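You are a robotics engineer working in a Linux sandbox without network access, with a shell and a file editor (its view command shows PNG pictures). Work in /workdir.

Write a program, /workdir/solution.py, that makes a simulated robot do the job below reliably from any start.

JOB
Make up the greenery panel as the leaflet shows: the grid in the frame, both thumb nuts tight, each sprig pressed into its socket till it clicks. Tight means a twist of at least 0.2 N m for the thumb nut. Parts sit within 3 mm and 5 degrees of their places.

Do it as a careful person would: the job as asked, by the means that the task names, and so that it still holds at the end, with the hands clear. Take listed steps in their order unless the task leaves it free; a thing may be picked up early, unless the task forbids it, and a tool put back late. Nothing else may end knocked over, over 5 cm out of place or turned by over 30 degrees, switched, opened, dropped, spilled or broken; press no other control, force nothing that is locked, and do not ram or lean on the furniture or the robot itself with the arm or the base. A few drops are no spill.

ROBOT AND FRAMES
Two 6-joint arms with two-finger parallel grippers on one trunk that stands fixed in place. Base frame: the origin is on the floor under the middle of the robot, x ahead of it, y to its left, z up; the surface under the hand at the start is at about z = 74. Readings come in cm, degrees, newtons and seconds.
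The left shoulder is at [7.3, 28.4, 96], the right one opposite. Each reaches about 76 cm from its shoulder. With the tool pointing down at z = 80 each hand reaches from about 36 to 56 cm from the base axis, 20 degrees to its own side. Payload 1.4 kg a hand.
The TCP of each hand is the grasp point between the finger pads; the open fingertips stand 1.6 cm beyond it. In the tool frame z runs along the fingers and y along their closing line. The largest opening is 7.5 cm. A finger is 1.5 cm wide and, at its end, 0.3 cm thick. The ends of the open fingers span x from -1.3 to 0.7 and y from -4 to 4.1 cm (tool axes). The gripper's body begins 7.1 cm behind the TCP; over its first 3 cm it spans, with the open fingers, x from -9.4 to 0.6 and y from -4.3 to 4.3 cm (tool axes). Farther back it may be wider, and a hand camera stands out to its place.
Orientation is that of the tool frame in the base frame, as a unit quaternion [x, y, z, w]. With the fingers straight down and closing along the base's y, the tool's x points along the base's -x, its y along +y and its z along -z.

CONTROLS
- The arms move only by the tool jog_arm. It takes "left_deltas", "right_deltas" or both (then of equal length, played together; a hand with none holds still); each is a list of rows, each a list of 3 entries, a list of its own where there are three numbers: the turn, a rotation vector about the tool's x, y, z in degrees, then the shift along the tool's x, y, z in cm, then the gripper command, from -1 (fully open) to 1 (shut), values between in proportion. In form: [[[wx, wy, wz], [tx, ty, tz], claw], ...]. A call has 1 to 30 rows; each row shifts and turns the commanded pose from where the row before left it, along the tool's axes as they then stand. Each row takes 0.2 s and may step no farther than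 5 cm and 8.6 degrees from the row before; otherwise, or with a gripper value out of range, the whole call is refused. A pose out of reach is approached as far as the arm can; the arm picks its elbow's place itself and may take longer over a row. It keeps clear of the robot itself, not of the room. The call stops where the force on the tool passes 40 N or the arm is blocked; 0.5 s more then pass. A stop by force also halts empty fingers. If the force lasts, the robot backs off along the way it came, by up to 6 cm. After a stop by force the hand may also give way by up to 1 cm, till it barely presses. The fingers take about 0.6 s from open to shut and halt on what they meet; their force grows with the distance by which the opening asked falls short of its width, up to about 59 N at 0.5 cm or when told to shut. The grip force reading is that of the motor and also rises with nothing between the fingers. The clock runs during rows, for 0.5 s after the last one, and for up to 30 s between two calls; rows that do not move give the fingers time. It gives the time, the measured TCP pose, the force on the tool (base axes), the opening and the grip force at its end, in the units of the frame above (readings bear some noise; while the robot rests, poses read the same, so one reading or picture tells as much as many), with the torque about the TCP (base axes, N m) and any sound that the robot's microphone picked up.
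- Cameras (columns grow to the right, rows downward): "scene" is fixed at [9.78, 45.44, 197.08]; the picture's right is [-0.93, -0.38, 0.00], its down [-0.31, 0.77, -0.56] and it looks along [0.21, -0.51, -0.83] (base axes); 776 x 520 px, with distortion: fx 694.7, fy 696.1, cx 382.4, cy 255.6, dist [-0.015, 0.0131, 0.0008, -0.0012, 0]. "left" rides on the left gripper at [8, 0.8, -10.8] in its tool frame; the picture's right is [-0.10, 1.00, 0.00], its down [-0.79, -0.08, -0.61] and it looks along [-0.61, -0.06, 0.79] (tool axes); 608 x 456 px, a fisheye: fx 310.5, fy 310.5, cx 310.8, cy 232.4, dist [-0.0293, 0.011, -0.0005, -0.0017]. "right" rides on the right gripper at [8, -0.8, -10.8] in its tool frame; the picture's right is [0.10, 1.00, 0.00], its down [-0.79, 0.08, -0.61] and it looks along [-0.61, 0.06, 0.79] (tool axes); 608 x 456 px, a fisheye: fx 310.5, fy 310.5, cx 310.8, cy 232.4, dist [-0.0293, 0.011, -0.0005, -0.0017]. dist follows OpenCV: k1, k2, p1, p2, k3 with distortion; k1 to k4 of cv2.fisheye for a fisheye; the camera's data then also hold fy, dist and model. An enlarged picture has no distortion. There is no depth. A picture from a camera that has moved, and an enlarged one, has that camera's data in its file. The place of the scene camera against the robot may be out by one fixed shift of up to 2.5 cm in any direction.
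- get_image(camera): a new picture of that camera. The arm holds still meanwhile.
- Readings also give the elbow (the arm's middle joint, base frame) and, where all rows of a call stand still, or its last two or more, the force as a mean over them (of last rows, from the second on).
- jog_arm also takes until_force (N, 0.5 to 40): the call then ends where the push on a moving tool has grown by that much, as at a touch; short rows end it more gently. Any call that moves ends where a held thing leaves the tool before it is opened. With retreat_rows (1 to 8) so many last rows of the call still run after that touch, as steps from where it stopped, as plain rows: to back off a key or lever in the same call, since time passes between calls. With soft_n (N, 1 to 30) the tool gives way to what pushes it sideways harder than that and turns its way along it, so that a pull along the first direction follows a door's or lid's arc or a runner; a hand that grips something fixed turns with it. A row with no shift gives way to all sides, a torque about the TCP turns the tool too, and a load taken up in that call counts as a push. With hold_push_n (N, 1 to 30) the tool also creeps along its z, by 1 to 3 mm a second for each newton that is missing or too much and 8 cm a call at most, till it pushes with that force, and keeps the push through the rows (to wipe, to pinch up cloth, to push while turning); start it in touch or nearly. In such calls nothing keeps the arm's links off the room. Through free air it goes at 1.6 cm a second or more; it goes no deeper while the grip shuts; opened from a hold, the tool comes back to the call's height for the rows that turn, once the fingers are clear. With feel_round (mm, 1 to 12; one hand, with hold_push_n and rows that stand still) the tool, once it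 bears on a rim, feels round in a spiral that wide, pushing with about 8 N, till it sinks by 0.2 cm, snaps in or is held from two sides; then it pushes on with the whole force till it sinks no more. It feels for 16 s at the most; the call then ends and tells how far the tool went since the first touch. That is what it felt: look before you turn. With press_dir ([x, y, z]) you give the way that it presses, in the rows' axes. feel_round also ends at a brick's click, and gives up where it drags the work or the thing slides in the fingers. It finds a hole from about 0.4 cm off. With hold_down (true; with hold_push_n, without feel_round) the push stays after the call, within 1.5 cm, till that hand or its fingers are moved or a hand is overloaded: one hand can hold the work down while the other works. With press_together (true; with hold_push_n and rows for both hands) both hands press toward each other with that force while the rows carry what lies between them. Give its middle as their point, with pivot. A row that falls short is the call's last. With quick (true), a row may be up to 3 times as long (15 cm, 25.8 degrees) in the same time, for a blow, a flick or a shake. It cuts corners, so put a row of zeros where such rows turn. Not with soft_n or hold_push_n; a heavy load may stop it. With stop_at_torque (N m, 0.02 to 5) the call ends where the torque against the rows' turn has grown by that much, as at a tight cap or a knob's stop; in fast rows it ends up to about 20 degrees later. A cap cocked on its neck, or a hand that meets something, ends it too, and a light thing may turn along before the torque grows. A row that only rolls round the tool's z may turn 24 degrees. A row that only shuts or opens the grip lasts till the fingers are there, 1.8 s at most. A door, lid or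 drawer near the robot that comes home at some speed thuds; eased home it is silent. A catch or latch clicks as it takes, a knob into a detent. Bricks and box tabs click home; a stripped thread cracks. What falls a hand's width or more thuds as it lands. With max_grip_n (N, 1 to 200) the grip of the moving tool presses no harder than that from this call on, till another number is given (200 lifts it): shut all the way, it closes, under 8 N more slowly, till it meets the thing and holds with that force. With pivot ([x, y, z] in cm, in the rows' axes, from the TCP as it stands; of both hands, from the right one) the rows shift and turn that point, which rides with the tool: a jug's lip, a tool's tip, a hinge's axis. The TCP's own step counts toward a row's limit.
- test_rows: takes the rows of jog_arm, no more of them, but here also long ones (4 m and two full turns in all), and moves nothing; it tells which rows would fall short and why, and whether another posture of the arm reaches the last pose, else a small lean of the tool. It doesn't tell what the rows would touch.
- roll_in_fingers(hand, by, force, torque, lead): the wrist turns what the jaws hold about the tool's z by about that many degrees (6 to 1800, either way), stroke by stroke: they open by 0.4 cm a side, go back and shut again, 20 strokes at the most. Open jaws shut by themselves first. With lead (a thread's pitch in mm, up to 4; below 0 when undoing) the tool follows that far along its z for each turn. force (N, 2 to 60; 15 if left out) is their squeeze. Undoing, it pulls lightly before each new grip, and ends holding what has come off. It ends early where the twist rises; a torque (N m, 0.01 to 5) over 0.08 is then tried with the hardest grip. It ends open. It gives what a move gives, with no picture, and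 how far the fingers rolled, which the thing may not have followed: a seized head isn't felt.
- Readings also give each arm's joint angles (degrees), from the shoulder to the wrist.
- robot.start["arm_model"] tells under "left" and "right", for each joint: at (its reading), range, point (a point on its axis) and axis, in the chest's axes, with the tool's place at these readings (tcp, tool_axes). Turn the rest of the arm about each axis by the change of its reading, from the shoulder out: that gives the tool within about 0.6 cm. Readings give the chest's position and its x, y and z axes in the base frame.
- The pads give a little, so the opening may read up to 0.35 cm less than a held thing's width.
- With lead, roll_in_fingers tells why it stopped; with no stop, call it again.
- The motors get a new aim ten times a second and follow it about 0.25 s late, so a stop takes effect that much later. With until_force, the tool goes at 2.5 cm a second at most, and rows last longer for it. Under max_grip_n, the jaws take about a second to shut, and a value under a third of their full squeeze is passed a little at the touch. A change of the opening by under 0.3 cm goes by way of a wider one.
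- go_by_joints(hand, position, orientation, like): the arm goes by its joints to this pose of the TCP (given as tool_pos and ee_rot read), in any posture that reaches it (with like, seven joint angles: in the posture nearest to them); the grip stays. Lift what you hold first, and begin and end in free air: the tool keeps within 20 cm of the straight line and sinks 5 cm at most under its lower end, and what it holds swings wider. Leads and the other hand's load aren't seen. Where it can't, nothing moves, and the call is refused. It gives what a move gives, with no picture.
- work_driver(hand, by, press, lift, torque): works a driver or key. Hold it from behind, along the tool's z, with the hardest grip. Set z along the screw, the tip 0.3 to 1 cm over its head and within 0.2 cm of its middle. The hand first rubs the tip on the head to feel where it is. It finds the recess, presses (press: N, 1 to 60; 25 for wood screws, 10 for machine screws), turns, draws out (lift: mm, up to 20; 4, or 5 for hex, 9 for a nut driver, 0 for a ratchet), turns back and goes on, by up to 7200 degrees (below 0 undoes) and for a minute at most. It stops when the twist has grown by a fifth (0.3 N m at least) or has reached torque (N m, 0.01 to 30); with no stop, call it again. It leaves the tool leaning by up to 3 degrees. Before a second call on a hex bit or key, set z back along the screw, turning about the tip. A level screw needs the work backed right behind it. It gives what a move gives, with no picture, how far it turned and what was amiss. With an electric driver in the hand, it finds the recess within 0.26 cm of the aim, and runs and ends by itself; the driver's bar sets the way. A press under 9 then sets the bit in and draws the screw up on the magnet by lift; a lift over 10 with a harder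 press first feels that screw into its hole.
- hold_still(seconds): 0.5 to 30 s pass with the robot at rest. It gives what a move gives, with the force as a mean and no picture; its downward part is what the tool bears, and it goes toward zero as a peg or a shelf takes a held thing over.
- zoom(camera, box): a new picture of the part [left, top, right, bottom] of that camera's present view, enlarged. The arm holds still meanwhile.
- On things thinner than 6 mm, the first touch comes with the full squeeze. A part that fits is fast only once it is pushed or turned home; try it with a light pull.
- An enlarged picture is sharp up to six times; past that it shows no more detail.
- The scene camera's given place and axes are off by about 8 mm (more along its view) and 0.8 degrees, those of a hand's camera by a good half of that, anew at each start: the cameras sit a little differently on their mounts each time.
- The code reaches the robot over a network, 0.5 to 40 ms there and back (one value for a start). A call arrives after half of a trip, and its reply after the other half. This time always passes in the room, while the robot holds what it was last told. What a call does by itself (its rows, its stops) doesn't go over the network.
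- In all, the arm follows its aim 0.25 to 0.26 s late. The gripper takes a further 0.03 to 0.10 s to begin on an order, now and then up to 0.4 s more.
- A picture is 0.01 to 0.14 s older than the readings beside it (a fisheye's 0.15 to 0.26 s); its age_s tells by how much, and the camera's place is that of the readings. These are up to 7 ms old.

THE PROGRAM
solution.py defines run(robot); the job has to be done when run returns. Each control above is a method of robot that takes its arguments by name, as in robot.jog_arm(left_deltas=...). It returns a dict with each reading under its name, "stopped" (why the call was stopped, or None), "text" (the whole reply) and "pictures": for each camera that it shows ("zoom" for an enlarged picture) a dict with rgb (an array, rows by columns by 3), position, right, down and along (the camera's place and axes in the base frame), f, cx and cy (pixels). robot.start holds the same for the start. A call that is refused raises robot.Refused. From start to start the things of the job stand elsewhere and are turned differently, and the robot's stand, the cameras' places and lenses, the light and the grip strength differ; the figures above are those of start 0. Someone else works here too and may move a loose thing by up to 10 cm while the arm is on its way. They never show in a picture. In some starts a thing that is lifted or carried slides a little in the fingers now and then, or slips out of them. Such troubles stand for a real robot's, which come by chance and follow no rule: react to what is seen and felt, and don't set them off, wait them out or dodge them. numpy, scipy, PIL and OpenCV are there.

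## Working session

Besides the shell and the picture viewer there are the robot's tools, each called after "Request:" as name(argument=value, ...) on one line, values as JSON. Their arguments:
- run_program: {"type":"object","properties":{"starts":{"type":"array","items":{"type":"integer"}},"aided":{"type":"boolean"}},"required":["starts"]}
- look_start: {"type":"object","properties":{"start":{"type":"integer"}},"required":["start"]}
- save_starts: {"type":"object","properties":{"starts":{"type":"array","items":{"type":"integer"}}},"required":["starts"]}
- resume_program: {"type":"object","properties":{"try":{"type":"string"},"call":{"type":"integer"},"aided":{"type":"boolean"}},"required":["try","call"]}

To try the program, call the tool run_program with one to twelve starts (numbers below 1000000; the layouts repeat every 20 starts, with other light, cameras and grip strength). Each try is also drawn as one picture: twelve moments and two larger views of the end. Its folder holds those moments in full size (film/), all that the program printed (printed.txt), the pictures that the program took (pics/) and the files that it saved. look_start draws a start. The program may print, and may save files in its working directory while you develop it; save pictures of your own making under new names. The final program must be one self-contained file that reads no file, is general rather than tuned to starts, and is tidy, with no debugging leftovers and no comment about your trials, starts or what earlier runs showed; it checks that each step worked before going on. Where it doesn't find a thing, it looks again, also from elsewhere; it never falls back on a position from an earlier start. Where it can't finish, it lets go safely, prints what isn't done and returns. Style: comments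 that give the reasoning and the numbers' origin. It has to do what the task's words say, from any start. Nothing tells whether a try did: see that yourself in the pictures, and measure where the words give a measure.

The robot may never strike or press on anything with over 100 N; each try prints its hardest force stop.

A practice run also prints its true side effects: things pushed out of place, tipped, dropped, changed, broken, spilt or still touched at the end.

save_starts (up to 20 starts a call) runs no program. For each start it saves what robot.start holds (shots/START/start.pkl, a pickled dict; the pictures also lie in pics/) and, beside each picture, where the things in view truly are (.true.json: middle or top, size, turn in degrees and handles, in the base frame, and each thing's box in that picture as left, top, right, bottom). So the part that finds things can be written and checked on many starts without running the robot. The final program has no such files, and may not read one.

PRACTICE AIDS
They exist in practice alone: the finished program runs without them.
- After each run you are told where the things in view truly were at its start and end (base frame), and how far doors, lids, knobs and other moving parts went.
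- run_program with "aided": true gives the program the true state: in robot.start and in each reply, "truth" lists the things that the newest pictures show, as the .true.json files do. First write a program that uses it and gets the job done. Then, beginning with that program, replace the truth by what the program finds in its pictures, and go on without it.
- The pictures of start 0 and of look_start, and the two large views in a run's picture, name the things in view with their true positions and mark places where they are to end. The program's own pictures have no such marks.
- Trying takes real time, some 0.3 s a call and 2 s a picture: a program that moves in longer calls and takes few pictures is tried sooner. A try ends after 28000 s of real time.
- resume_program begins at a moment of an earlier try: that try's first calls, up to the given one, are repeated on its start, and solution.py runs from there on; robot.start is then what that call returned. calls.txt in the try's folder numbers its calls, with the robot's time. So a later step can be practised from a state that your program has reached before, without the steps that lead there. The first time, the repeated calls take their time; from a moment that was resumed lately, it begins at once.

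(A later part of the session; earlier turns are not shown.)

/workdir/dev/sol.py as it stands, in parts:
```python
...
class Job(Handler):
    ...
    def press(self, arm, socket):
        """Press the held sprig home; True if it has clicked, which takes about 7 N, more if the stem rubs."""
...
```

Request:
run_program(starts=[160,161,162,163,164,165,166,167,168,169])

```text
start 160: the program ran to its end; ended at 1306 s after 903 calls; force stops 0; side effects: none; picture: runs/049_start160/film.png
truly, at the start (base frame, cm): lattice grid middle [33.5, 7.9, 74.9], turned 166.0 degrees; thumb nut middle [52.9, -20.1, 75.0], turned -101.0 degrees; thumb nut middle [45.5, -8.5, 75.0], turned -46.0 degrees; boxwood sprig middle [19.4, -61.2, 76.7], turned 84.0 degrees; purple flower sprig middle [40.7, -46.0, 76.0], turned -112.0 degrees; yellow grass sprig middle [23.2, -24.3, 76.7], turned 147.0 degrees; boxwood sprig middle [43.3, -56.3, 77.1], turned -90.0 degrees; yellow grass sprig middle [43.1, -63.9, 76.7], turned 93.0 degrees; white flower sprig middle [17.7, -51.4, 76.7], turned -16.0 degrees; yellow grass sprig middle [55.3, -51.9, 76.7], turned 165.0 degrees; boxwood sprig middle [22.5, -35.9, 76.7], turned 11.0 degrees; yellow grass sprig middle [27.8, -68.4, 76.8], turned 0.0 degrees; purple flower sprig middle [55.0, -61.3, 76.7], turned 136.0 degrees; boxwood sprig middle [53.0, -42.7, 76.7], turned -97.0 degrees; sprig holder middle [35.2, -53.0, 74.8], turned -90.0 degrees; purple tier middle [25.7, -75.0, 76.5], turned -90.0 degrees
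truly, at the end (base frame, cm): lattice grid middle [39.1, -28.0, 75.8], turned 90.0 degrees; thumb nut middle [39.1, -16.7, 76.7], turned -84.0 degrees; thumb nut middle [41.3, -17.7, 76.1], turned -111.0 degrees; boxwood sprig middle [19.4, -61.2, 76.7], turned 84.0 degrees; purple flower sprig middle [40.7, -46.0, 76.0], turned -112.0 degrees; yellow grass sprig middle [23.2, -24.3, 76.7], turned 147.0 degrees; boxwood sprig middle [43.3, -56.3, 77.1], turned -90.0 degrees; yellow grass sprig middle [43.1, -63.9, 76.7], turned 93.0 degrees; white flower sprig middle [17.7, -51.4, 76.7], turned -16.0 degrees; yellow grass sprig middle [55.3, -51.9, 76.7], turned 165.0 degrees; boxwood sprig middle [22.5, -35.9, 76.7], turned 11.0 degrees; yellow grass sprig middle [27.8, -68.4, 76.8], turned 0.0 degrees; purple flower sprig middle [55.0, -61.3, 76.7], turned 136.0 degrees; boxwood sprig middle [53.0, -42.7, 76.7], turned -97.0 degrees; brown box right back ear middle [21.5, 46.0, 74.1], turned to 0.0 degrees (shut 90.0, open 0.0); brown box right lid wing middle [22.5, 34.9, 74.1], turned to 0.0 degrees (shut 90.0, open 0.0)
truly, parts that move: brown box lid flap turns from 90 (shut) to 0 (open) degrees: 0 at the start, 0 to 0 on the way, 0 at the end; brown box right lid wing turns from 90 (shut) to 0 (open) degrees: 0 at the start, 0 to 0 on the way, 0 at the end; brown box lid turns from 90 (shut) to 0 (open) degrees: 0 at the start, 0 to 0 on the way, 0 at the end; brown box left lid wing turns from 90 (shut) to 0 (open) degrees: 0 at the start, 0 to 0 on the way, 0 at the end; brown box back wall turns from 90 (shut) to 0 (open) degrees: -0 at the start, -0 to -0 on the way, -0 at the end; brown box right back ear turns from 90 (shut) to 0 (open) degrees: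 0 at the start, 0 to 0 on the way, 0 at the end
thumb nut 2: what the right hand held has slipped out
thumb nut 2: a thumb nut could not be gripped
aborted

start 161: the program ran to its end; ended at 1187 s after 777 calls; force stops 0; side effects: none; picture: runs/049_start161/film.png
truly, at the start (base frame, cm): lattice grid middle [36.9, 7.1, 74.9], turned -143.0 degrees; thumb nut middle [21.1, -45.9, 75.0], turned 174.0 degrees; thumb nut middle [57.3, -31.0, 75.0], turned -90.0 degrees; boxwood sprig middle [34.5, -58.0, 76.7], turned -152.0 degrees; purple flower sprig middle [36.0, -43.3, 76.8], turned -135.0 degrees; yellow grass sprig middle [26.7, -44.7, 77.1], turned -90.0 degrees; boxwood sprig middle [58.2, -58.5, 76.7], turned 65.0 degrees; yellow grass sprig middle [42.9, -51.3, 77.1], turned -90.0 degrees; white flower sprig middle [25.8, -20.0, 76.7], turned 79.0 degrees; yellow grass sprig middle [64.7, -45.8, 76.7], turned -45.0 degrees; boxwood sprig middle [26.7, -51.3, 77.1], turned -90.0 degrees; yellow grass sprig middle [27.1, -28.2, 76.7], turned -141.0 degrees; purple flower sprig middle [49.4, -59.2, 76.7], turned 111.0 degrees; boxwood sprig middle [55.8, -42.7, 76.7], turned 60.0 degrees; sprig holder middle [40.2, -48.0, 74.8], turned -90.0 degrees; wall frame middle [44.2, -23.0, 75.3], turned -90.0 degrees
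truly, at the end (base frame, cm): lattice grid middle [44.1, -23.0, 75.8], turned -90.0 degrees; thumb nut middle [44.2, -11.8, 76.7], turned -52.0 degrees; thumb nut middle [44.1, -34.2, 76.7], turned -136.0 degrees; boxwood sprig middle [50.0, -12.8, 78.3], turned -23.0 degrees; purple flower sprig middle [38.2, -26.3, 78.3], turned -97.0 degrees; yellow grass sprig middle [50.0, -26.4, 78.3], turned -124.0 degrees; boxwood sprig middle [38.1, -33.1, 78.3], turned 165.0 degrees; yellow grass sprig middle [38.2, -19.5, 78.3], turned 90.0 degrees; white flower sprig middle [44.1, -23.0, 78.3], turned 60.0 degrees; yellow grass sprig middle [44.0, -29.8, 78.3], turned 34.0 degrees; boxwood sprig middle [49.9, -33.2, 78.3], turned 50.0 degrees; yellow grass sprig middle [44.1, -16.2, 78.3], turned -11.0 degrees; purple flower sprig middle [50.0, -19.6, 78.3], turned -159.0 degrees; boxwood sprig middle [38.2, -12.7, 78.3], turned 24.0 degrees; brown box right lid wing middle [27.5, 39.9, 74.1], turned to 0.0 degrees (shut 90.0, open 0.0); brown box right back ear middle [26.5, 51.0, 74.1], turned to 0.0 degrees (shut 90.0, open 0.0)
truly, parts that move: brown box lid flap turns from 90 (shut) to 0 (open) degrees: 0 at the start, 0 to 0 on the way, 0 at the end; brown box lid turns from 90 (shut) to 0 (open) degrees: 0 at the start, 0 to 0 on the way, 0 at the end; brown box back wall turns from 90 (shut) to 0 (open) degrees: -0 at the start, -0 to -0 on the way, -0 at the end; brown box right lid wing turns from 90 (shut) to 0 (open) degrees: 0 at the start, 0 to 0 on the way, 0 at the end; brown box right back ear turns from 90 (shut) to 0 (open) degrees: 0 at the start, 0 to 0 on the way, 0 at the end
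The panel is made up.

start 162: the program ran to its end; ended at 1147 s after 774 calls; force stops 0; side effects: none; picture: runs/049_start162/film.png
truly, at the start (base frame, cm): lattice grid middle [47.6, 14.4, 74.9], turned 4.0 degrees; thumb nut middle [25.6, -16.8, 75.0], turned 49.0 degrees; thumb nut middle [26.8, -30.5, 75.0], turned 127.0 degrees; boxwood sprig middle [34.9, -57.5, 76.7], turned 102.0 degrees; purple flower sprig middle [25.1, -59.5, 76.7], turned -110.0 degrees; yellow grass sprig middle [30.7, -23.5, 76.7], turned -174.0 degrees; boxwood sprig middle [58.2, -38.5, 76.7], turned -91.0 degrees; yellow grass sprig middle [22.5, -44.6, 76.7], turned -154.0 degrees; white flower sprig middle [36.4, -42.0, 76.7], turned 114.0 degrees; yellow grass sprig middle [57.6, -46.5, 76.7], turned -77.0 degrees; boxwood sprig middle [26.7, -51.3, 77.1], turned -90.0 degrees; yellow grass sprig middle [23.5, -36.6, 76.7], turned 12.0 degrees; purple flower sprig middle [47.9, -58.7, 76.7], turned 26.0 degrees; boxwood sprig middle [59.7, -52.9, 76.7], turned -4.0 degrees; sprig holder middle [40.2, -48.0, 74.8], turned -90.0 degrees; wall frame middle [44.2, -23.0, 75.3], turned -90.0 degrees
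truly, at the end (base frame, cm): lattice grid middle [44.2, -22.9, 75.8], turned -91.0 degrees; thumb nut middle [44.1, -34.2, 76.7], turned 65.0 degrees; thumb nut middle [44.3, -11.8, 76.7], turned -131.0 degrees; boxwood sprig middle [49.9, -33.2, 78.3], turned -130.0 degrees; purple flower sprig middle [38.2, -26.2, 78.3], turned -10.0 degrees; yellow grass sprig middle [38.4, -19.4, 78.3], turned -164.0 degrees; boxwood sprig middle [50.3, -12.8, 78.3], turned 29.0 degrees; yellow grass sprig middle [44.1, -29.7, 78.3], turned 26.0 degrees; white flower sprig middle [44.2, -22.9, 78.3], turned -176.0 degrees; yellow grass sprig middle [50.0, -26.4, 78.3], turned -76.0 degrees; boxwood sprig middle [38.1, -33.0, 78.3], turned 90.0 degrees; yellow grass sprig middle [44.3, -16.1, 78.3], turned 161.0 degrees; purple flower sprig middle [50.1, -19.6, 78.3], turned 116.0 degrees; boxwood sprig middle [38.5, -12.6, 78.3], turned 26.0 degrees; brown box right lid wing middle [27.5, 39.9, 74.1], turned to 0.0 degrees (shut 90.0, open 0.0); brown box right back ear middle [26.5, 51.0, 74.1], turned to 0.0 degrees (shut 90.0, open 0.0)
truly, parts that move: brown box lid flap turns from 90 (shut) to 0 (open) degrees: 0 at the start, 0 to 0 on the way, 0 at the end; brown box right lid wing turns from 90 (shut) to 0 (open) degrees: 0 at the start, 0 to 0 on the way, 0 at the end; brown box right back ear turns from 90 (shut) to 0 (open) degrees: 0 at the start, 0 to 0 on the way, 0 at the end
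The panel is made up.

start 163: the program ran to its end; ended at 1238 s after 831 calls; force stops 0; side effects: none; picture: runs/049_start163/film.png
truly, at the start (base frame, cm): lattice grid middle [47.7, 7.2, 74.9], turned 1.0 degrees; thumb nut middle [39.6, -9.7, 75.0], turned -117.0 degrees; thumb nut middle [28.8, -33.5, 75.0], turned -34.0 degrees; boxwood sprig middle [44.2, -64.9, 76.7], turned -80.0 degrees; purple flower sprig middle [37.6, -46.9, 76.2], turned 36.0 degrees; yellow grass sprig middle [30.8, -47.0, 76.7], turned -117.0 degrees; boxwood sprig middle [29.7, -39.6, 76.7], turned 114.0 degrees; yellow grass sprig middle [62.5, -63.4, 76.7], turned 127.0 degrees; white flower sprig middle [34.8, -20.9, 76.7], turned -107.0 degrees; yellow grass sprig middle [70.1, -54.7, 76.7], turned -46.0 degrees; boxwood sprig middle [30.0, -27.8, 76.7], turned 99.0 degrees; yellow grass sprig middle [42.5, -56.3, 77.1], turned -90.0 degrees; purple flower sprig middle [37.7, -63.3, 76.7], turned 95.0 degrees; boxwood sprig middle [28.7, -62.3, 76.7], turned -160.0 degrees; sprig holder middle [45.2, -53.0, 74.8], turned -90.0 degrees; wall frame middle [49.2, -28.0, 75.3], turned -90.0 degrees
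truly, at the end (base frame, cm): lattice grid middle [49.3, -28.1, 75.8], turned -91.0 degrees; thumb nut middle [49.3, -16.8, 76.7], turned -75.0 degrees; thumb nut middle [49.1, -39.2, 76.7], turned -8.0 degrees; boxwood sprig middle [55.1, -38.3, 78.3], turned 29.0 degrees; purple flower sprig middle [55.2, -24.7, 78.3], turned -53.0 degrees; yellow grass sprig middle [55.1, -31.5, 78.3], turned 13.0 degrees; boxwood sprig middle [55.3, -17.9, 78.3], turned -137.0 degrees; yellow grass sprig middle [49.2, -34.9, 78.3], turned -173.0 degrees; white flower sprig middle [49.3, -28.1, 78.3], turned -76.0 degrees; yellow grass sprig middle [43.4, -24.6, 78.3], turned 53.0 degrees; boxwood sprig middle [43.3, -38.2, 78.3], turned -141.0 degrees; yellow grass sprig middle [49.3, -21.3, 78.3], turned 82.0 degrees; purple flower sprig middle [43.3, -31.4, 78.3], turned 145.0 degrees; boxwood sprig middle [43.5, -17.8, 78.3], turned -40.0 degrees; brown box right back ear middle [31.5, 46.0, 74.1], turned to 0.0 degrees (shut 90.0, open 0.0); brown box right lid wing middle [32.5, 34.9, 74.1], turned to 0.0 degrees (shut 90.0, open 0.0)
truly, parts that move: brown box lid flap turns from 90 (shut) to 0 (open) degrees: 0 at the start, 0 to 0 on the way, 0 at the end; brown box right lid wing turns from 90 (shut) to 0 (open) degrees: 0 at the start, 0 to 0 on the way, 0 at the end; brown box lid turns from 90 (shut) to 0 (open) degrees: 0 at the start, 0 to 0 on the way, 0 at the end; brown box back wall turns from 90 (shut) to 0 (open) degrees: -0 at the start, -0 to -0 on the way, -0 at the end; brown box right side turns from 90 (shut) to 0 (open) degrees: -0 at the start, -0 to -0 on the way, -0 at the end; brown box right back ear turns from 90 (shut) to 0 (open) degrees: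 0 at the start, 0 to 0 on the way, 0 at the end
The panel is made up.

start 164: the program ran to its end; ended at 1205 s after 806 calls; force stops 0; side effects: none; picture: runs/049_start164/film.png
truly, at the start (base frame, cm): lattice grid middle [47.8, 20.0, 74.9], turned -2.0 degrees; thumb nut middle [27.7, 4.4, 75.0], turned -120.0 degrees; thumb nut middle [28.7, -15.1, 75.0], turned 155.0 degrees; boxwood sprig middle [32.1, -36.3, 77.1], turned -90.0 degrees; purple flower sprig middle [42.9, -29.7, 77.1], turned -90.0 degrees; yellow grass sprig middle [24.3, -38.0, 76.7], turned -32.0 degrees; boxwood sprig middle [48.3, -36.3, 77.1], turned -90.0 degrees; yellow grass sprig middle [31.9, -26.4, 76.7], turned 3.0 degrees; white flower sprig middle [23.5, -23.0, 76.7], turned -16.0 degrees; yellow grass sprig middle [57.0, -36.0, 76.7], turned 29.0 degrees; boxwood sprig middle [34.8, -45.3, 76.7], turned 178.0 degrees; yellow grass sprig middle [37.5, -36.3, 77.1], turned -90.0 degrees; purple flower sprig middle [46.5, -43.8, 76.7], turned -71.0 degrees; boxwood sprig middle [48.3, -29.7, 77.1], turned -90.0 degrees; wall frame middle [44.2, -8.0, 75.3], turned -90.0 degrees; sprig holder middle [40.2, -33.0, 74.8], turned -90.0 degrees
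truly, at the end (base frame, cm): lattice grid middle [44.2, -7.9, 75.8], turned 90.0 degrees; thumb nut middle [44.3, 3.3, 76.7], turned -65.0 degrees; thumb nut middle [44.2, -19.1, 76.7], turned -124.0 degrees; boxwood sprig middle [38.2, -18.0, 78.3], turned 90.0 degrees; purple flower sprig middle [38.3, -11.2, 78.3], turned -139.0 degrees; yellow grass sprig middle [44.2, -14.7, 78.3], turned -32.0 degrees; boxwood sprig middle [50.0, -18.1, 78.3], turned 20.0 degrees; yellow grass sprig middle [50.1, -11.3, 78.3], turned -46.0 degrees; white flower sprig middle [44.2, -7.9, 78.3], turned -96.0 degrees; yellow grass sprig middle [44.3, -1.1, 78.3], turned 98.0 degrees; boxwood sprig middle [50.2, 2.3, 78.3], turned -13.0 degrees; yellow grass sprig middle [38.3, -4.4, 78.3], turned -121.0 degrees; purple flower sprig middle [50.1, -4.5, 78.3], turned 99.0 degrees; boxwood sprig middle [38.4, 2.4, 78.3], turned 50.0 degrees; purple tier middle [30.7, -55.0, 76.5], turned -90.0 degrees; brown box right lid wing middle [27.5, 54.9, 74.1], turned to 0.0 degrees (shut 90.0, open 0.0)
truly, parts that move: brown box lid flap turns from 90 (shut) to 0 (open) degrees: 0 at the start, 0 to 0 on the way, 0 at the end; brown box right lid wing turns from 90 (shut) to 0 (open) degrees: 0 at the start, 0 to 0 on the way, 0 at the end
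The panel is made up.

start 165: the program ran to its end; ended at 1200 s after 793 calls; force stops 0; side effects: none; picture: runs/049_start165/film.png
truly, at the start (base frame, cm): lattice grid middle [40.8, 16.5, 74.9], turned -1.0 degrees; thumb nut middle [24.3, 3.8, 75.0], turned 56.0 degrees; thumb nut middle [26.3, -12.1, 75.0], turned -153.0 degrees; boxwood sprig middle [32.1, -41.3, 77.1], turned -90.0 degrees; purple flower sprig middle [27.9, -19.9, 76.7], turned 27.0 degrees; yellow grass sprig middle [27.0, -49.9, 76.7], turned -20.0 degrees; boxwood sprig middle [62.0, -45.2, 76.7], turned 88.0 degrees; yellow grass sprig middle [42.7, -43.6, 76.7], turned -54.0 degrees; white flower sprig middle [37.5, -34.7, 77.1], turned -90.0 degrees; yellow grass sprig middle [56.5, -36.2, 76.7], turned 168.0 degrees; boxwood sprig middle [24.0, -29.7, 76.7], turned 170.0 degrees; yellow grass sprig middle [34.1, -49.7, 76.7], turned 66.0 degrees; purple flower sprig middle [32.1, -34.7, 77.1], turned -90.0 degrees; boxwood sprig middle [44.9, -32.1, 76.7], turned -112.0 degrees; sprig holder middle [40.2, -38.0, 74.8], turned -90.0 degrees; purple tier middle [30.7, -60.0, 76.5], turned -90.0 degrees
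truly, at the end (base frame, cm): lattice grid middle [44.2, -13.0, 75.8], turned -91.0 degrees; thumb nut middle [44.1, -24.2, 76.7], turned -48.0 degrees; thumb nut middle [44.3, -1.8, 76.7], turned -81.0 degrees; boxwood sprig middle [38.2, -23.1, 78.3], turned -100.0 degrees; purple flower sprig middle [50.2, -9.7, 78.3], turned 77.0 degrees; yellow grass sprig middle [50.1, -16.5, 78.3], turned 130.0 degrees; boxwood sprig middle [50.3, -2.9, 78.3], turned 168.0 degrees; yellow grass sprig middle [44.2, -19.8, 78.3], turned 96.0 degrees; white flower sprig middle [44.2, -13.0, 78.3], turned -139.0 degrees; yellow grass sprig middle [38.4, -9.5, 78.3], turned -133.0 degrees; boxwood sprig middle [50.0, -23.3, 78.3], turned -111.0 degrees; yellow grass sprig middle [44.3, -6.2, 78.3], turned -114.0 degrees; purple flower sprig middle [38.3, -16.3, 78.3], turned 71.0 degrees; boxwood sprig middle [38.5, -2.7, 78.3], turned -121.0 degrees; brown box right lid wing middle [27.5, 49.9, 74.1], turned to 0.0 degrees (shut 90.0, open 0.0); brown box lid flap middle [37.2, 40.0, 74.1], turned to 0.0 degrees (shut 90.0, open 0.0)
truly, parts that move: brown box lid flap turns from 90 (shut) to 0 (open) degrees: 0 at the start, 0 to 0 on the way, 0 at the end; brown box right lid wing turns from 90 (shut) to 0 (open) degrees: 0 at the start, 0 to 0 on the way, 0 at the end; brown box lid turns from 90 (shut) to 0 (open) degrees: 0 at the start, 0 to 0 on the way, 0 at the end
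The panel is made up.

start 166: the program ran to its end; ended at 1368 s after 935 calls; force stops 0; side effects: none; picture: runs/049_start166/film.png
truly, at the start (base frame, cm): lattice grid middle [33.3, 9.9, 74.9], turned 77.0 degrees; thumb nut middle [30.8, -34.1, 75.0], turned -83.0 degrees; thumb nut middle [27.7, -11.3, 75.0], turned -160.0 degrees; boxwood sprig middle [31.8, -48.6, 77.1], turned -92.0 degrees; purple flower sprig middle [42.8, -42.3, 77.1], turned -92.0 degrees; yellow grass sprig middle [30.0, -23.9, 76.7], turned -118.0 degrees; boxwood sprig middle [62.3, -55.2, 76.7], turned -146.0 degrees; yellow grass sprig middle [25.0, -34.8, 76.7], turned 87.0 degrees; white flower sprig middle [31.4, -56.0, 76.7], turned -107.0 degrees; yellow grass sprig middle [52.5, -54.0, 76.7], turned 85.0 degrees; boxwood sprig middle [23.2, -56.3, 76.7], turned 155.0 degrees; yellow grass sprig middle [39.0, -57.5, 76.7], turned -174.0 degrees; purple flower sprig middle [32.0, -42.0, 77.1], turned -92.0 degrees; boxwood sprig middle [48.2, -42.5, 77.1], turned -92.0 degrees; sprig holder middle [40.0, -45.6, 74.8], turned -92.0 degrees; wall frame middle [44.2, -23.0, 75.3], turned -90.0 degrees
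truly, at the end (base frame, cm): lattice grid middle [44.1, -23.1, 75.8], turned 89.0 degrees; thumb nut middle [44.1, -34.2, 76.7], turned -91.0 degrees; thumb nut middle [44.3, -11.8, 76.7], turned -106.0 degrees; boxwood sprig middle [49.9, -33.3, 78.3], turned -44.0 degrees; purple flower sprig middle [50.1, -19.7, 78.3], turned -121.0 degrees; yellow grass sprig middle [38.3, -19.6, 78.3], turned -114.0 degrees; boxwood sprig middle [38.1, -33.2, 78.3], turned -36.0 degrees; yellow grass sprig middle [50.0, -26.5, 78.3], turned 167.0 degrees; white flower sprig middle [44.1, -23.1, 78.3], turned -27.0 degrees; yellow grass sprig middle [44.1, -29.9, 78.3], turned -136.0 degrees; boxwood sprig middle [50.2, -12.9, 78.3], turned -66.0 degrees; yellow grass sprig middle [44.2, -16.3, 78.3], turned 16.0 degrees; purple flower sprig middle [38.2, -26.4, 78.3], turned 178.0 degrees; boxwood sprig middle [38.4, -12.8, 78.3], turned -32.0 degrees; brown box right lid wing middle [27.5, 39.9, 74.1], turned to 0.0 degrees (shut 90.0, open 0.0); brown box right back ear middle [26.5, 51.0, 74.1], turned to 0.0 degrees (shut 90.0, open 0.0)
truly, parts that move: brown box lid flap turns from 90 (shut) to 0 (open) degrees: 0 at the start, 0 to 0 on the way, 0 at the end; brown box right lid wing turns from 90 (shut) to 0 (open) degrees: 0 at the start, 0 to 0 on the way, 0 at the end; brown box right back ear turns from 90 (shut) to 0 (open) degrees: 0 at the start, 0 to 0 on the way, 0 at the end; brown box lid turns from 90 (shut) to 0 (open) degrees: 0 at the start, 0 to 0 on the way, 0 at the end
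yellow sprig 4: the yellow sprig does not click
The panel is made up.

start 167: the program ran to its end; ended at 1222 s after 834 calls; force stops 0; side effects: none; picture: runs/049_start167/film.png
truly, at the start (base frame, cm): lattice grid middle [47.3, 21.6, 74.9], turned -4.0 degrees; thumb nut middle [62.9, -11.0, 75.0], turned -10.0 degrees; thumb nut middle [32.3, 3.1, 75.0], turned 17.0 degrees; boxwood sprig middle [51.8, -43.0, 76.7], turned -165.0 degrees; purple flower sprig middle [70.7, -38.9, 76.7], turned 139.0 degrees; yellow grass sprig middle [31.7, -29.7, 77.1], turned -90.0 degrees; boxwood sprig middle [53.3, -36.3, 77.1], turned -90.0 degrees; yellow grass sprig middle [47.9, -36.3, 77.1], turned -90.0 degrees; white flower sprig middle [37.1, -44.3, 76.7], turned -85.0 degrees; yellow grass sprig middle [71.1, -32.8, 76.7], turned 101.0 degrees; boxwood sprig middle [43.7, -44.7, 76.7], turned 6.0 degrees; yellow grass sprig middle [33.1, -21.5, 76.7], turned 153.0 degrees; purple flower sprig middle [30.4, -41.6, 76.7], turned -27.0 degrees; boxwood sprig middle [51.9, -26.9, 76.7], turned 53.0 degrees; sprig holder middle [45.2, -33.0, 74.8], turned -90.0 degrees; purple tier middle [35.7, -55.0, 76.5], turned -90.0 degrees
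truly, at the end (base frame, cm): lattice grid middle [49.2, -7.9, 75.8], turned 89.0 degrees; thumb nut middle [49.1, -19.2, 76.7], turned 14.0 degrees; thumb nut middle [49.3, 3.2, 76.7], turned 68.0 degrees; boxwood sprig middle [54.9, -18.2, 78.3], turned -66.0 degrees; purple flower sprig middle [43.2, -11.2, 78.3], turned 139.0 degrees; yellow grass sprig middle [55.0, -11.4, 78.3], turned 9.0 degrees; boxwood sprig middle [43.1, -18.0, 78.3], turned 59.0 degrees; yellow grass sprig middle [49.1, -14.7, 78.3], turned -10.0 degrees; white flower sprig middle [49.2, -7.9, 78.3], turned 25.0 degrees; yellow grass sprig middle [43.3, -4.4, 78.3], turned -76.0 degrees; boxwood sprig middle [43.5, 2.4, 78.3], turned 105.0 degrees; yellow grass sprig middle [49.3, -1.1, 78.3], turned -87.0 degrees; purple flower sprig middle [55.1, -4.6, 78.3], turned 132.0 degrees; boxwood sprig middle [55.2, 2.2, 78.3], turned 44.0 degrees; brown box right lid wing middle [32.5, 54.9, 74.1], turned to 0.0 degrees (shut 90.0, open 0.0); purple tier middle [35.7, -55.0, 76.5], turned -90.0 degrees
truly, parts that move: brown box right lid wing turns from 90 (shut) to 0 (open) degrees: 0 at the start, 0 to 0 on the way, 0 at the end; brown box lid flap turns from 90 (shut) to 0 (open) degrees: 0 at the start, 0 to 0 on the way, 0 at the end; brown box lid turns from 90 (shut) to 0 (open) degrees: 0 at the start, 0 to 0 on the way, 0 at the end
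The panel is made up.

start 168: the program ran to its end; ended at 1395 s after 940 calls; force stops 0; side effects: none; picture: runs/049_start168/film.png
truly, at the start (base frame, cm): lattice grid middle [47.7, 14.0, 74.9], turned 156.0 degrees; thumb nut middle [28.2, -7.3, 75.0], turned 143.0 degrees; thumb nut middle [32.5, -15.7, 75.0], turned -111.0 degrees; boxwood sprig middle [35.8, -52.0, 76.7], turned -176.0 degrees; purple flower sprig middle [47.9, -39.7, 77.1], turned -90.0 degrees; yellow grass sprig middle [52.6, -55.2, 76.7], turned -6.0 degrees; boxwood sprig middle [60.7, -55.1, 76.7], turned 123.0 degrees; yellow grass sprig middle [26.1, -42.2, 76.7], turned -70.0 degrees; white flower sprig middle [32.6, -30.7, 76.8], turned 150.0 degrees; yellow grass sprig middle [64.6, -42.6, 76.7], turned 86.0 degrees; boxwood sprig middle [28.8, -51.1, 76.7], turned -124.0 degrees; yellow grass sprig middle [30.2, -27.6, 76.7], turned -23.0 degrees; purple flower sprig middle [44.1, -54.6, 76.7], turned -55.0 degrees; boxwood sprig middle [63.1, -24.5, 76.7], turned -167.0 degrees; purple tier middle [35.7, -65.0, 76.5], turned -90.0 degrees; yellow tier middle [35.7, -80.0, 76.5], turned -90.0 degrees
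truly, at the end (base frame, cm): lattice grid middle [49.2, -18.0, 75.8], turned 90.0 degrees; thumb nut middle [49.3, -6.8, 76.7], turned -151.0 degrees; thumb nut middle [49.1, -29.2, 76.7], turned -98.0 degrees; boxwood sprig middle [43.4, -7.8, 78.3], turned 6.0 degrees; purple flower sprig middle [43.3, -21.4, 78.3], turned -59.0 degrees; yellow grass sprig middle [55.1, -21.4, 78.3], turned 84.0 degrees; boxwood sprig middle [43.3, -28.2, 78.3], turned 113.0 degrees; yellow grass sprig middle [49.3, -11.2, 78.3], turned -50.0 degrees; white flower sprig middle [49.2, -18.0, 78.3], turned -32.0 degrees; yellow grass sprig middle [43.4, -14.6, 78.3], turned -163.0 degrees; boxwood sprig middle [55.1, -28.2, 78.3], turned -25.0 degrees; yellow grass sprig middle [49.2, -24.8, 78.3], turned 88.0 degrees; purple flower sprig middle [55.2, -14.6, 78.3], turned 65.0 degrees; boxwood sprig middle [55.2, -7.8, 78.3], turned -126.0 degrees; brown box right lid wing middle [32.5, 44.9, 74.1], turned to 0.0 degrees (shut 90.0, open 0.0); brown box lid middle [42.2, 45.2, 74.1], turned to 0.0 degrees (shut 90.0, open 0.0)
truly, parts that move: brown box lid flap turns from 90 (shut) to 0 (open) degrees: 0 at the start, 0 to 0 on the way, 0 at the end; brown box right back ear turns from 90 (shut) to 0 (open) degrees: 0 at the start, 0 to 0 on the way, 0 at the end; brown box right lid wing turns from 90 (shut) to 0 (open) degrees: 0 at the start, 0 to 0 on the way, 0 at the end; brown box lid turns from 90 (shut) to 0 (open) degrees: 0 at the start, 0 to 0 on the way, 0 at the end
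The panel is made up.

start 169: the program ran to its end; ended at 1216 s after 798 calls; force stops 0; side effects: none; picture: runs/049_start169/film.png
truly, at the start (base frame, cm): lattice grid middle [39.3, 23.5, 74.9], turned 7.0 degrees; thumb nut middle [24.4, -4.1, 75.0], turned 35.0 degrees; thumb nut middle [30.9, -10.5, 75.0], turned 115.0 degrees; boxwood sprig middle [32.1, -31.3, 77.1], turned -90.0 degrees; purple flower sprig middle [45.5, -22.4, 76.7], turned 71.0 degrees; yellow grass sprig middle [24.7, -27.6, 76.6], turned 115.0 degrees; boxwood sprig middle [51.4, -33.6, 76.7], turned 102.0 degrees; yellow grass sprig middle [42.9, -31.3, 77.1], turned -90.0 degrees; white flower sprig middle [41.6, -38.9, 76.7], turned -156.0 degrees; yellow grass sprig middle [53.7, -24.7, 77.1], turned -90.0 degrees; boxwood sprig middle [23.2, -39.0, 76.7], turned -46.0 degrees; yellow grass sprig middle [66.3, -25.0, 76.7], turned 87.0 degrees; purple flower sprig middle [34.1, -21.9, 76.7], turned 142.0 degrees; boxwood sprig middle [33.1, -38.5, 76.7], turned -110.0 degrees; sprig holder middle [40.2, -28.0, 74.8], turned -90.0 degrees; wall frame middle [44.2, -3.0, 75.3], turned -90.0 degrees
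truly, at the end (base frame, cm): lattice grid middle [44.2, -3.0, 75.8], turned -90.0 degrees; thumb nut middle [44.2, 8.1, 76.7], turned 51.0 degrees; thumb nut middle [44.1, -14.3, 76.7], turned 169.0 degrees; boxwood sprig middle [38.3, -13.2, 78.3], turned 80.0 degrees; purple flower sprig middle [38.3, -6.4, 78.3], turned -178.0 degrees; yellow grass sprig middle [50.1, -6.4, 78.3], turned 145.0 degrees; boxwood sprig middle [50.2, 7.2, 78.3], turned -178.0 degrees; yellow grass sprig middle [44.2, -9.8, 78.3], turned 51.0 degrees; white flower sprig middle [44.2, -3.0, 78.3], turned -6.0 degrees; yellow grass sprig middle [38.3, 0.4, 78.3], turned -98.0 degrees; boxwood sprig middle [38.4, 7.2, 78.3], turned 114.0 degrees; yellow grass sprig middle [44.2, 3.8, 78.3], turned 126.0 degrees; purple flower sprig middle [50.1, 0.4, 78.3], turned 112.0 degrees; boxwood sprig middle [50.1, -13.2, 78.3], turned 10.0 degrees; purple tier middle [30.7, -50.0, 76.5], turned -90.0 degrees; brown box lid flap middle [37.2, 50.0, 74.1], turned to 0.0 degrees (shut 90.0, open 0.0)
truly, parts that move: brown box lid flap turns from 90 (shut) to 0 (open) degrees: 0 at the start, 0 to 0 on the way, 0 at the end; brown box right lid wing turns from 90 (shut) to 0 (open) degrees: 0 at the start, 0 to 0 on the way, 0 at the end; brown box lid turns from 90 (shut) to 0 (open) degrees: 0 at the start, 0 to 0 on the way, 0 at the end
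The panel is made up.
```

```bash
cd /workdir && sed -n '/== thumb nut 2/,$p' runs/049_start160/log.txt | cut -c1-150 | grep -v "^study\|relax" | head -130
```

```text
== thumb nut 2 20.1 365.0
  #207 look
  #211 look
  #214 look
  #217 look
  #220 look
  #221 zoom
  #225 look
  #226 zoom
located thumb nut [45.4  -7.72 75.43] [0. 0. 1.] 0.93
plan 0.01 right [ 0.21 -0.    0.98]
  #231 zoom
take 0.0 [0. 0. 0.]
  #235 look
  #236 zoom
  #239 look
  #240 zoom
  #243 look
  #244 zoom
MOVED [45.4  -7.72 75.43] [39.4  -1.72 75.4 ]
plan 0.05 right [ 0.21 -0.    0.98]
  #247 look
  #248 zoom
  #252 look
  #253 zoom
located thumb nut [39.3  -2.05 75.41] [0. 0. 1.] 0.93
plan 0.03 right [ 0.21 -0.    0.98]
  #257 zoom
take 0.99 [ 0.    0.06 -0.03]
  #260 zoom
take 0.92 [ 0.07 -0.09  0.03]
gap 2.26 [-0.04 -0.07  0.73]
  #264 zoom
 inhand 52 0.93 [-0.07 -0.76  0.   -0.04  0.   -0.03]
  STOP 265 stopped in row 13 (right hand): the held thing left the tool; the commanded pose is now the measured one
TROUBLE what the right hand held has slipped out
== thumb nut 2 20.1 460.2
  #271 look
  #274 look
  #277 look
  #281 look
  #284 look
  #285 zoom
  #289 look
  #290 zoom
  #293 look
  #294 zoom
MOVED [ 43.64 -27.41  75.4 ] [ 41.64 -16.41  75.4 ]
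plan 18.84 right [ 0. -0.  1.]
  #297 look
  #298 zoom
  #302 look
  #303 zoom
  #307 look
  #308 zoom
  #312 look
  #313 zoom
  #320 look
  #323 look
  #326 look
  #329 look
  #332 look
  #335 look
  #338 look
  #345 look
  #348 look
  #351 look
  #354 look
  #357 look
  #360 look
  #363 look
plan 4.7 right [ 0.21 -0.    0.98]
  #366 look
  #367 zoom
  #371 look
  #372 zoom
  #376 look
  #377 zoom
  #380 look
  #381 zoom
  #388 look
  #391 look
  #394 look
  #397 look
  #400 look
  #403 look
  #406 look
  #413 look
  #416 look
  #419 look
  #422 look
  #425 look
  #428 look
  #431 look
plan 4.7 right [ 0.21 -0.    0.98]
  #434 look
  #435 zoom
  #439 look
  #440 zoom
  #444 look
  #445 zoom
  #448 look
  #449 zoom
  #456 look
  #459 look
  #462 look
  #465 look
  #468 look
  #471 look
  #474 look
  #481 look
  #484 look
  #487 look
  #490 look
  #493 look
  #496 look
  #499 look
plan 3.2 right [ 0. -0.  1.]
  #503 look
  #504 zoom
  #507 look
  #508 zoom
  #511 look
  #512 zoom
  #515 look
  #516 zoom
  #523 look
  #526 look
  #529 look
  #532 look
```

```bash
cd /workdir && sed -n '/== yellow sprig 4/,/== purple sprig 1/p' runs/049_start166/log.txt | cut -c1-150 | grep -v "^study\|relax\|look" | head -60; for s in 161 162 163 164 165 167 168 169; do echo $s $(grep -c "felt" runs/049_start$s/log.txt) $(grep -c "RIM" runs/049_start$s/log.txt) $(grep -c "press.*False" runs/049_start$s/log.txt) $(grep -c "^lay" runs/049_start$s/log.txt) $(grep -c "NOTE" runs/049_start$s/log.txt); done
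```

```text
== yellow sprig 4 20.1 805.3
  #498 zoom
  #502 zoom
stem 0.42 0.54 [-0.06 -0.03  1.  ]
located yellow sprig [ 29.82 -23.69  77.81] [0. 0. 1.] 0.67
plan 2.96 left [ 0.41 -0.5   0.76]
  #506 zoom
take 0.57 [-0.06  0.01  0.04]
  #510 zoom
take 0.57 [-0.04  0.01  0.03]
gap 4.2 [-0.16 -0.35  0.48]
  #517 zoom
 inhand 35 0.5 [0.   0.   0.   0.19 0.   0.13]
 inhand 32 0.91 [ 3.69 -0.26 -2.72 -0.01  0.01 -0.  ]
  #520 zoom
 inhand 34 0.49 [0.   0.   0.   0.07 0.   0.05]
 inhand 31 0.89 [ 0.26 -0.34 -1.23 -0.03  0.01 -0.01]
 socket 76 0.78 [0.08 0.   0.  ]
 sunk [ 0.06 -0.11 -0.25] [-3.0, 4.0, 8.5]
 felt [-0.02 -0.25 -1.15] [-2.6, 3.2, 3.3]
 press [ 0.06 -0.16 -0.52] [-0.3  -0.22  0.15] 26 [-1.3, 1.9, 12.6] False 23
  #559 zoom
 inhand 38 0.58 [ 0.    0.    0.   -0.04  0.   -0.06]
 inhand 30 0.83 [ 7.02  0.27 -2.55 -0.03 -0.02 -0.04]
 socket 77 0.79 [ 0.02 -0.01  0.  ]
 sunk [ 0.07 -0.14 -0.35] [0.2, 0.3, 7.3]
 felt [ 0.68 -0.92 -1.21] [0.0, 1.0, 0.2]
 press [ 0.14 -0.14 -0.55] [-0.65 -0.3   0.16] 27 [-1.8, 1.5, 4.6] False 15
TROUBLE the yellow sprig does not click
lay 11.09 [37.53  3.08 76.33] [-0.64  0.54  0.54]
FELT [ 0.05 -0.04 -0.05] [-0.5, 1.5, 0.6] False
== yellow sprig 4 957.7 811.4
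perch 0.61 [ 0.02  0.01 -0.03] [-0.01 -0.02  0.15] [0. 0. 0.]
  #637 zoom
  #641 zoom
stem 0.31 0.57 [-0.58  0.59  0.56]
stem fit 58 0.74 [-0.58  0.62  0.52] [ 0.04 -0.04 -0.04]
  #645 zoom
  #650 zoom
stem -0.28 1.15 [-0.58  0.59  0.56]
stem fit 67 0.56 [-0.63  0.57  0.52] [-0.12 -0.07 -0.05]
located yellow sprig [37.49  3.17 76.24] [-0.62  0.56  0.54] 0.56
plan 0.0 right [ 0.47 -0.    0.88]
  #655 zoom
take 0.65 [0.04 0.08 0.01]
  #661 zoom
take 0.63 [ 0.05 -0.01  0.01]
gap 4.08 [-0.36  0.11  0.35]
  #665 zoom
 inhand 35 0.59 [ 0.    0.    0.   -0.07  0.   -0.08]
 inhand 26 0.74 [ 0.2   0.82 -0.11  0.1   0.    0.05]
  #669 zoom
 inhand 19 0.32 [ 0.    0.    0.   -0.03  0.   -0.06]
 inhand 26 0.74 [-0.05  0.2   0.03  0.04  0.    0.02]
 socket 74 0.76 [-0.08 -0.   -0.  ]
 sunk [ 0.05  0.06 -0.85] [0.8, -1.0, -0.5]
 press [-0.    0.01  0.02] [-0.02 -0.15  0.12] 29 [1.9, -2.4, -0.6] True 13
checkpoint 7 call 684
== purple sprig 1 965.4 1051.8
161 0 0 0 0 0
162 0 0 0 0 0
163 2 0 0 1 0
164 0 0 0 0 0
165 0 0 0 0 0
167 1 0 0 1 0
168 0 0 0 2 0
169 0 0 0 0 0
```

```bash
cd /workdir/dev && python3 v.py 49 160 4 380 297 302 307 312 298 303 308 313 366 371 376 380 && grep -n "^def find_heads" -B32 -A32 ../src/70_world.py; grep -n "def without" -A14 ../src/40_pic.py;  grep -n "^class Thing" -A28 ../src/70_world.py
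```

```text
26-def circle(count, radius):
27-    angles = np.arange(count) * 360 / count
28-    return radius * np.column_stack([cosd(angles), sind(angles)])
29-
30-
31-def head_scores(pics, kind, points, twins=()):
32-    """How well a head of this kind at each point agrees with the pictures (1 at best).
33-
34-    A head is a disc of its colour and size with no more of that colour round it. A corner of
35-    something large in the same colour reaches about 0.6. twins are known things of that colour.
36-    """
37-    total, weights = np.zeros(len(points)), np.zeros(len(points))
38-    disc = np.vstack([circle(4, 0.35), circle(12, 0.75)]) * (kind.radius - 0.1)
39-    halo = circle(14, kind.radius + 0.7)
40-    for pic in pics:
41-        T = pic.T
42-        uv, distance = pic.project(points), norm(points - T[:3, 3])
43-        steepness = (T[2, 3] - points[:, 2]) / distance
44-        k = np.flatnonzero(pic.sees(uv) & (steepness > 0.35))
45-        scale = pic.focal[0] / distance[k, None, None]
46-        inner, outer = (np.float32(uv[k, None] + ring * scale) for ring in (disc, halo))
47-        bare = pic.without(twins).clear
48-        own = bare * pic.mask(kind.colour)
49-        # A green stem or another sprig in front of the head tells nothing either way.
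50-        known = bare * (1 - np.max([pic.mask(name) for name in ("yellow", "boxwood") if name != kind.colour], 0))
51-        filled = sample(own, inner).mean(1) / np.maximum(sample(known, inner).mean(1), 0.5)
52-        weight = sample(pic.clear, outer).mean(1) ** 4 * steepness[k] ** 2
53-        total[k] += weight * (np.minimum(filled, 1) - sample(own, outer).mean(1))
54-        weights[k] += weight
55-    return total / (weights + 0.02)
56-
57-
58:def find_heads(pics, kind, low=WORK_LOW, high=WORK_HIGH, planted=(), twins=()):
59-    """(score, place) of everything that looks like a head of this kind, the best first."""
60-    xs, ys = (np.arange(a, b, 0.5) for a, b in zip(low, high))
61-    # A nut may lie in the frame or on its rim, though that is less likely. A toppled sprig's head
62-    # is lower than a standing one's, and one that has fallen on planted sprigs is higher.
63-    levels = np.array([0, FRAME_FLOOR, FRAME_RIM] if kind == NUT else [0, -1.3, 1.8, 3.4])
64-    points = lattice(xs, ys, TABLE + kind.height + levels)
65-    scores, possible = np.zeros(len(points)), points[:, 2] < TABLE + SPRIG_HEIGHT + 1
66-    for sprig in planted:
67-        possible |= norm(points - sprig.centre) < 5.5
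68-    scores[possible] = head_scores(pics, kind, points[possible], twins)
69-    scores = scores.reshape(len(xs), len(ys), -1) - 0.04 * levels * (kind == NUT)
70-    peaks = np.flatnonzero((scores == ndimage.maximum_filter(scores, 11)) & (scores > 0.4))
71-    return sorted(zip(scores.flat[peaks], points[peaks]), key=lambda found: -found[0])
72-
73-
74-DIRECTIONS = np.concatenate([np.insert(circle(int(90 * sind(tilt)) + 1, sind(tilt)), 2, cosd(tilt), 1)
75-                             for tilt in range(0, 181, 4)])
76-
77-
78-def stem_scores(pics, kind, centre):
79-    """How well a sprig's axis in each of DIRECTIONS agrees with the pictures.
80-
81-    Each picture gives up to 0.5 where it shows the stem, down to -0.5 where it shows none,
82-    and 0 where the stem would be hidden.
83-    """
84-    total, along = np.zeros(len(DIRECTIONS)), np.linspace(0.15, STEM_LENGTH - 0.15, 5)[:, None] - SPRIG_HEIGHT
85-    spine = centre + along * DIRECTIONS[:, None]
86-    for pic in pics:
87-        eye, mask = pic.T[:3, 3] - centre, pic.mask("stem")
88-        across = np.cross(DIRECTIONS, eye)[:, None]
89-        green = [sample(mask, pic.project(spine + d * unit(across))) for d in (-0.6, -0.12, 0.12, 0.6)]
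90-        beyond = sample(mask, pic.project(centre - (SPRIG_HEIGHT + 0.45) * DIRECTIONS[:, None]))
151:    def without(self, things, margin=0.2):
152-        """The same picture, with the things' heads counted as out of view."""
153-        pic = copy(self)
154-        pic.clear = self.clear.copy()
155-        for thing in things:
156-            radius = (thing.kind.radius + margin) * self.focal[0] / norm(thing.centre - self.T[:3, 3])
157-            centre = np.clip(self.project(thing.centre), -1e4, 1e4)
158-            cv2.circle(pic.clear, centre.astype(int).tolist(), int(radius) + 2, 0, -1)
159-        return pic
160-
161-    def sees(self, uv):
162-        return sample(self.clear, uv) > 0.99
163-
164-
9:class Thing:
10-    """A nut or a sprig. centre is the middle of its head; axis points from its foot to there."""
11-
12-    def __init__(self, kind, centre):
13-        self.kind, self.centre, self.axis = kind, np.asarray(centre, float), UP
14-        self.fitted = False
15-
16-    @property
17-    def T(self):
18-        return pose(swing(UP, self.axis), self.centre)
19-
20-    def balls(self):
21-        """Middles and radii of balls that hold it: the head, and the foot unless that is under it."""
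22-        foot = [(self.centre - (self.kind.height - 0.7) * self.axis, 0.8)] if self.axis[2] < 0.9 else []
23-        return [(self.centre, self.kind.radius)] + foot
24-
25-
26-def circle(count, radius):
27-    angles = np.arange(count) * 360 / count
28-    return radius * np.column_stack([cosd(angles), sind(angles)])
29-
30-
31-def head_scores(pics, kind, points, twins=()):
32-    """How well a head of this kind at each point agrees with the pictures (1 at best).
33-
34-    A head is a disc of its colour and size with no more of that colour round it. A corner of
35-    something large in the same colour reaches about 0.6. twins are known things of that colour.
36-    """
37-    total, weights = np.zeros(len(points)), np.zeros(len(points))
```

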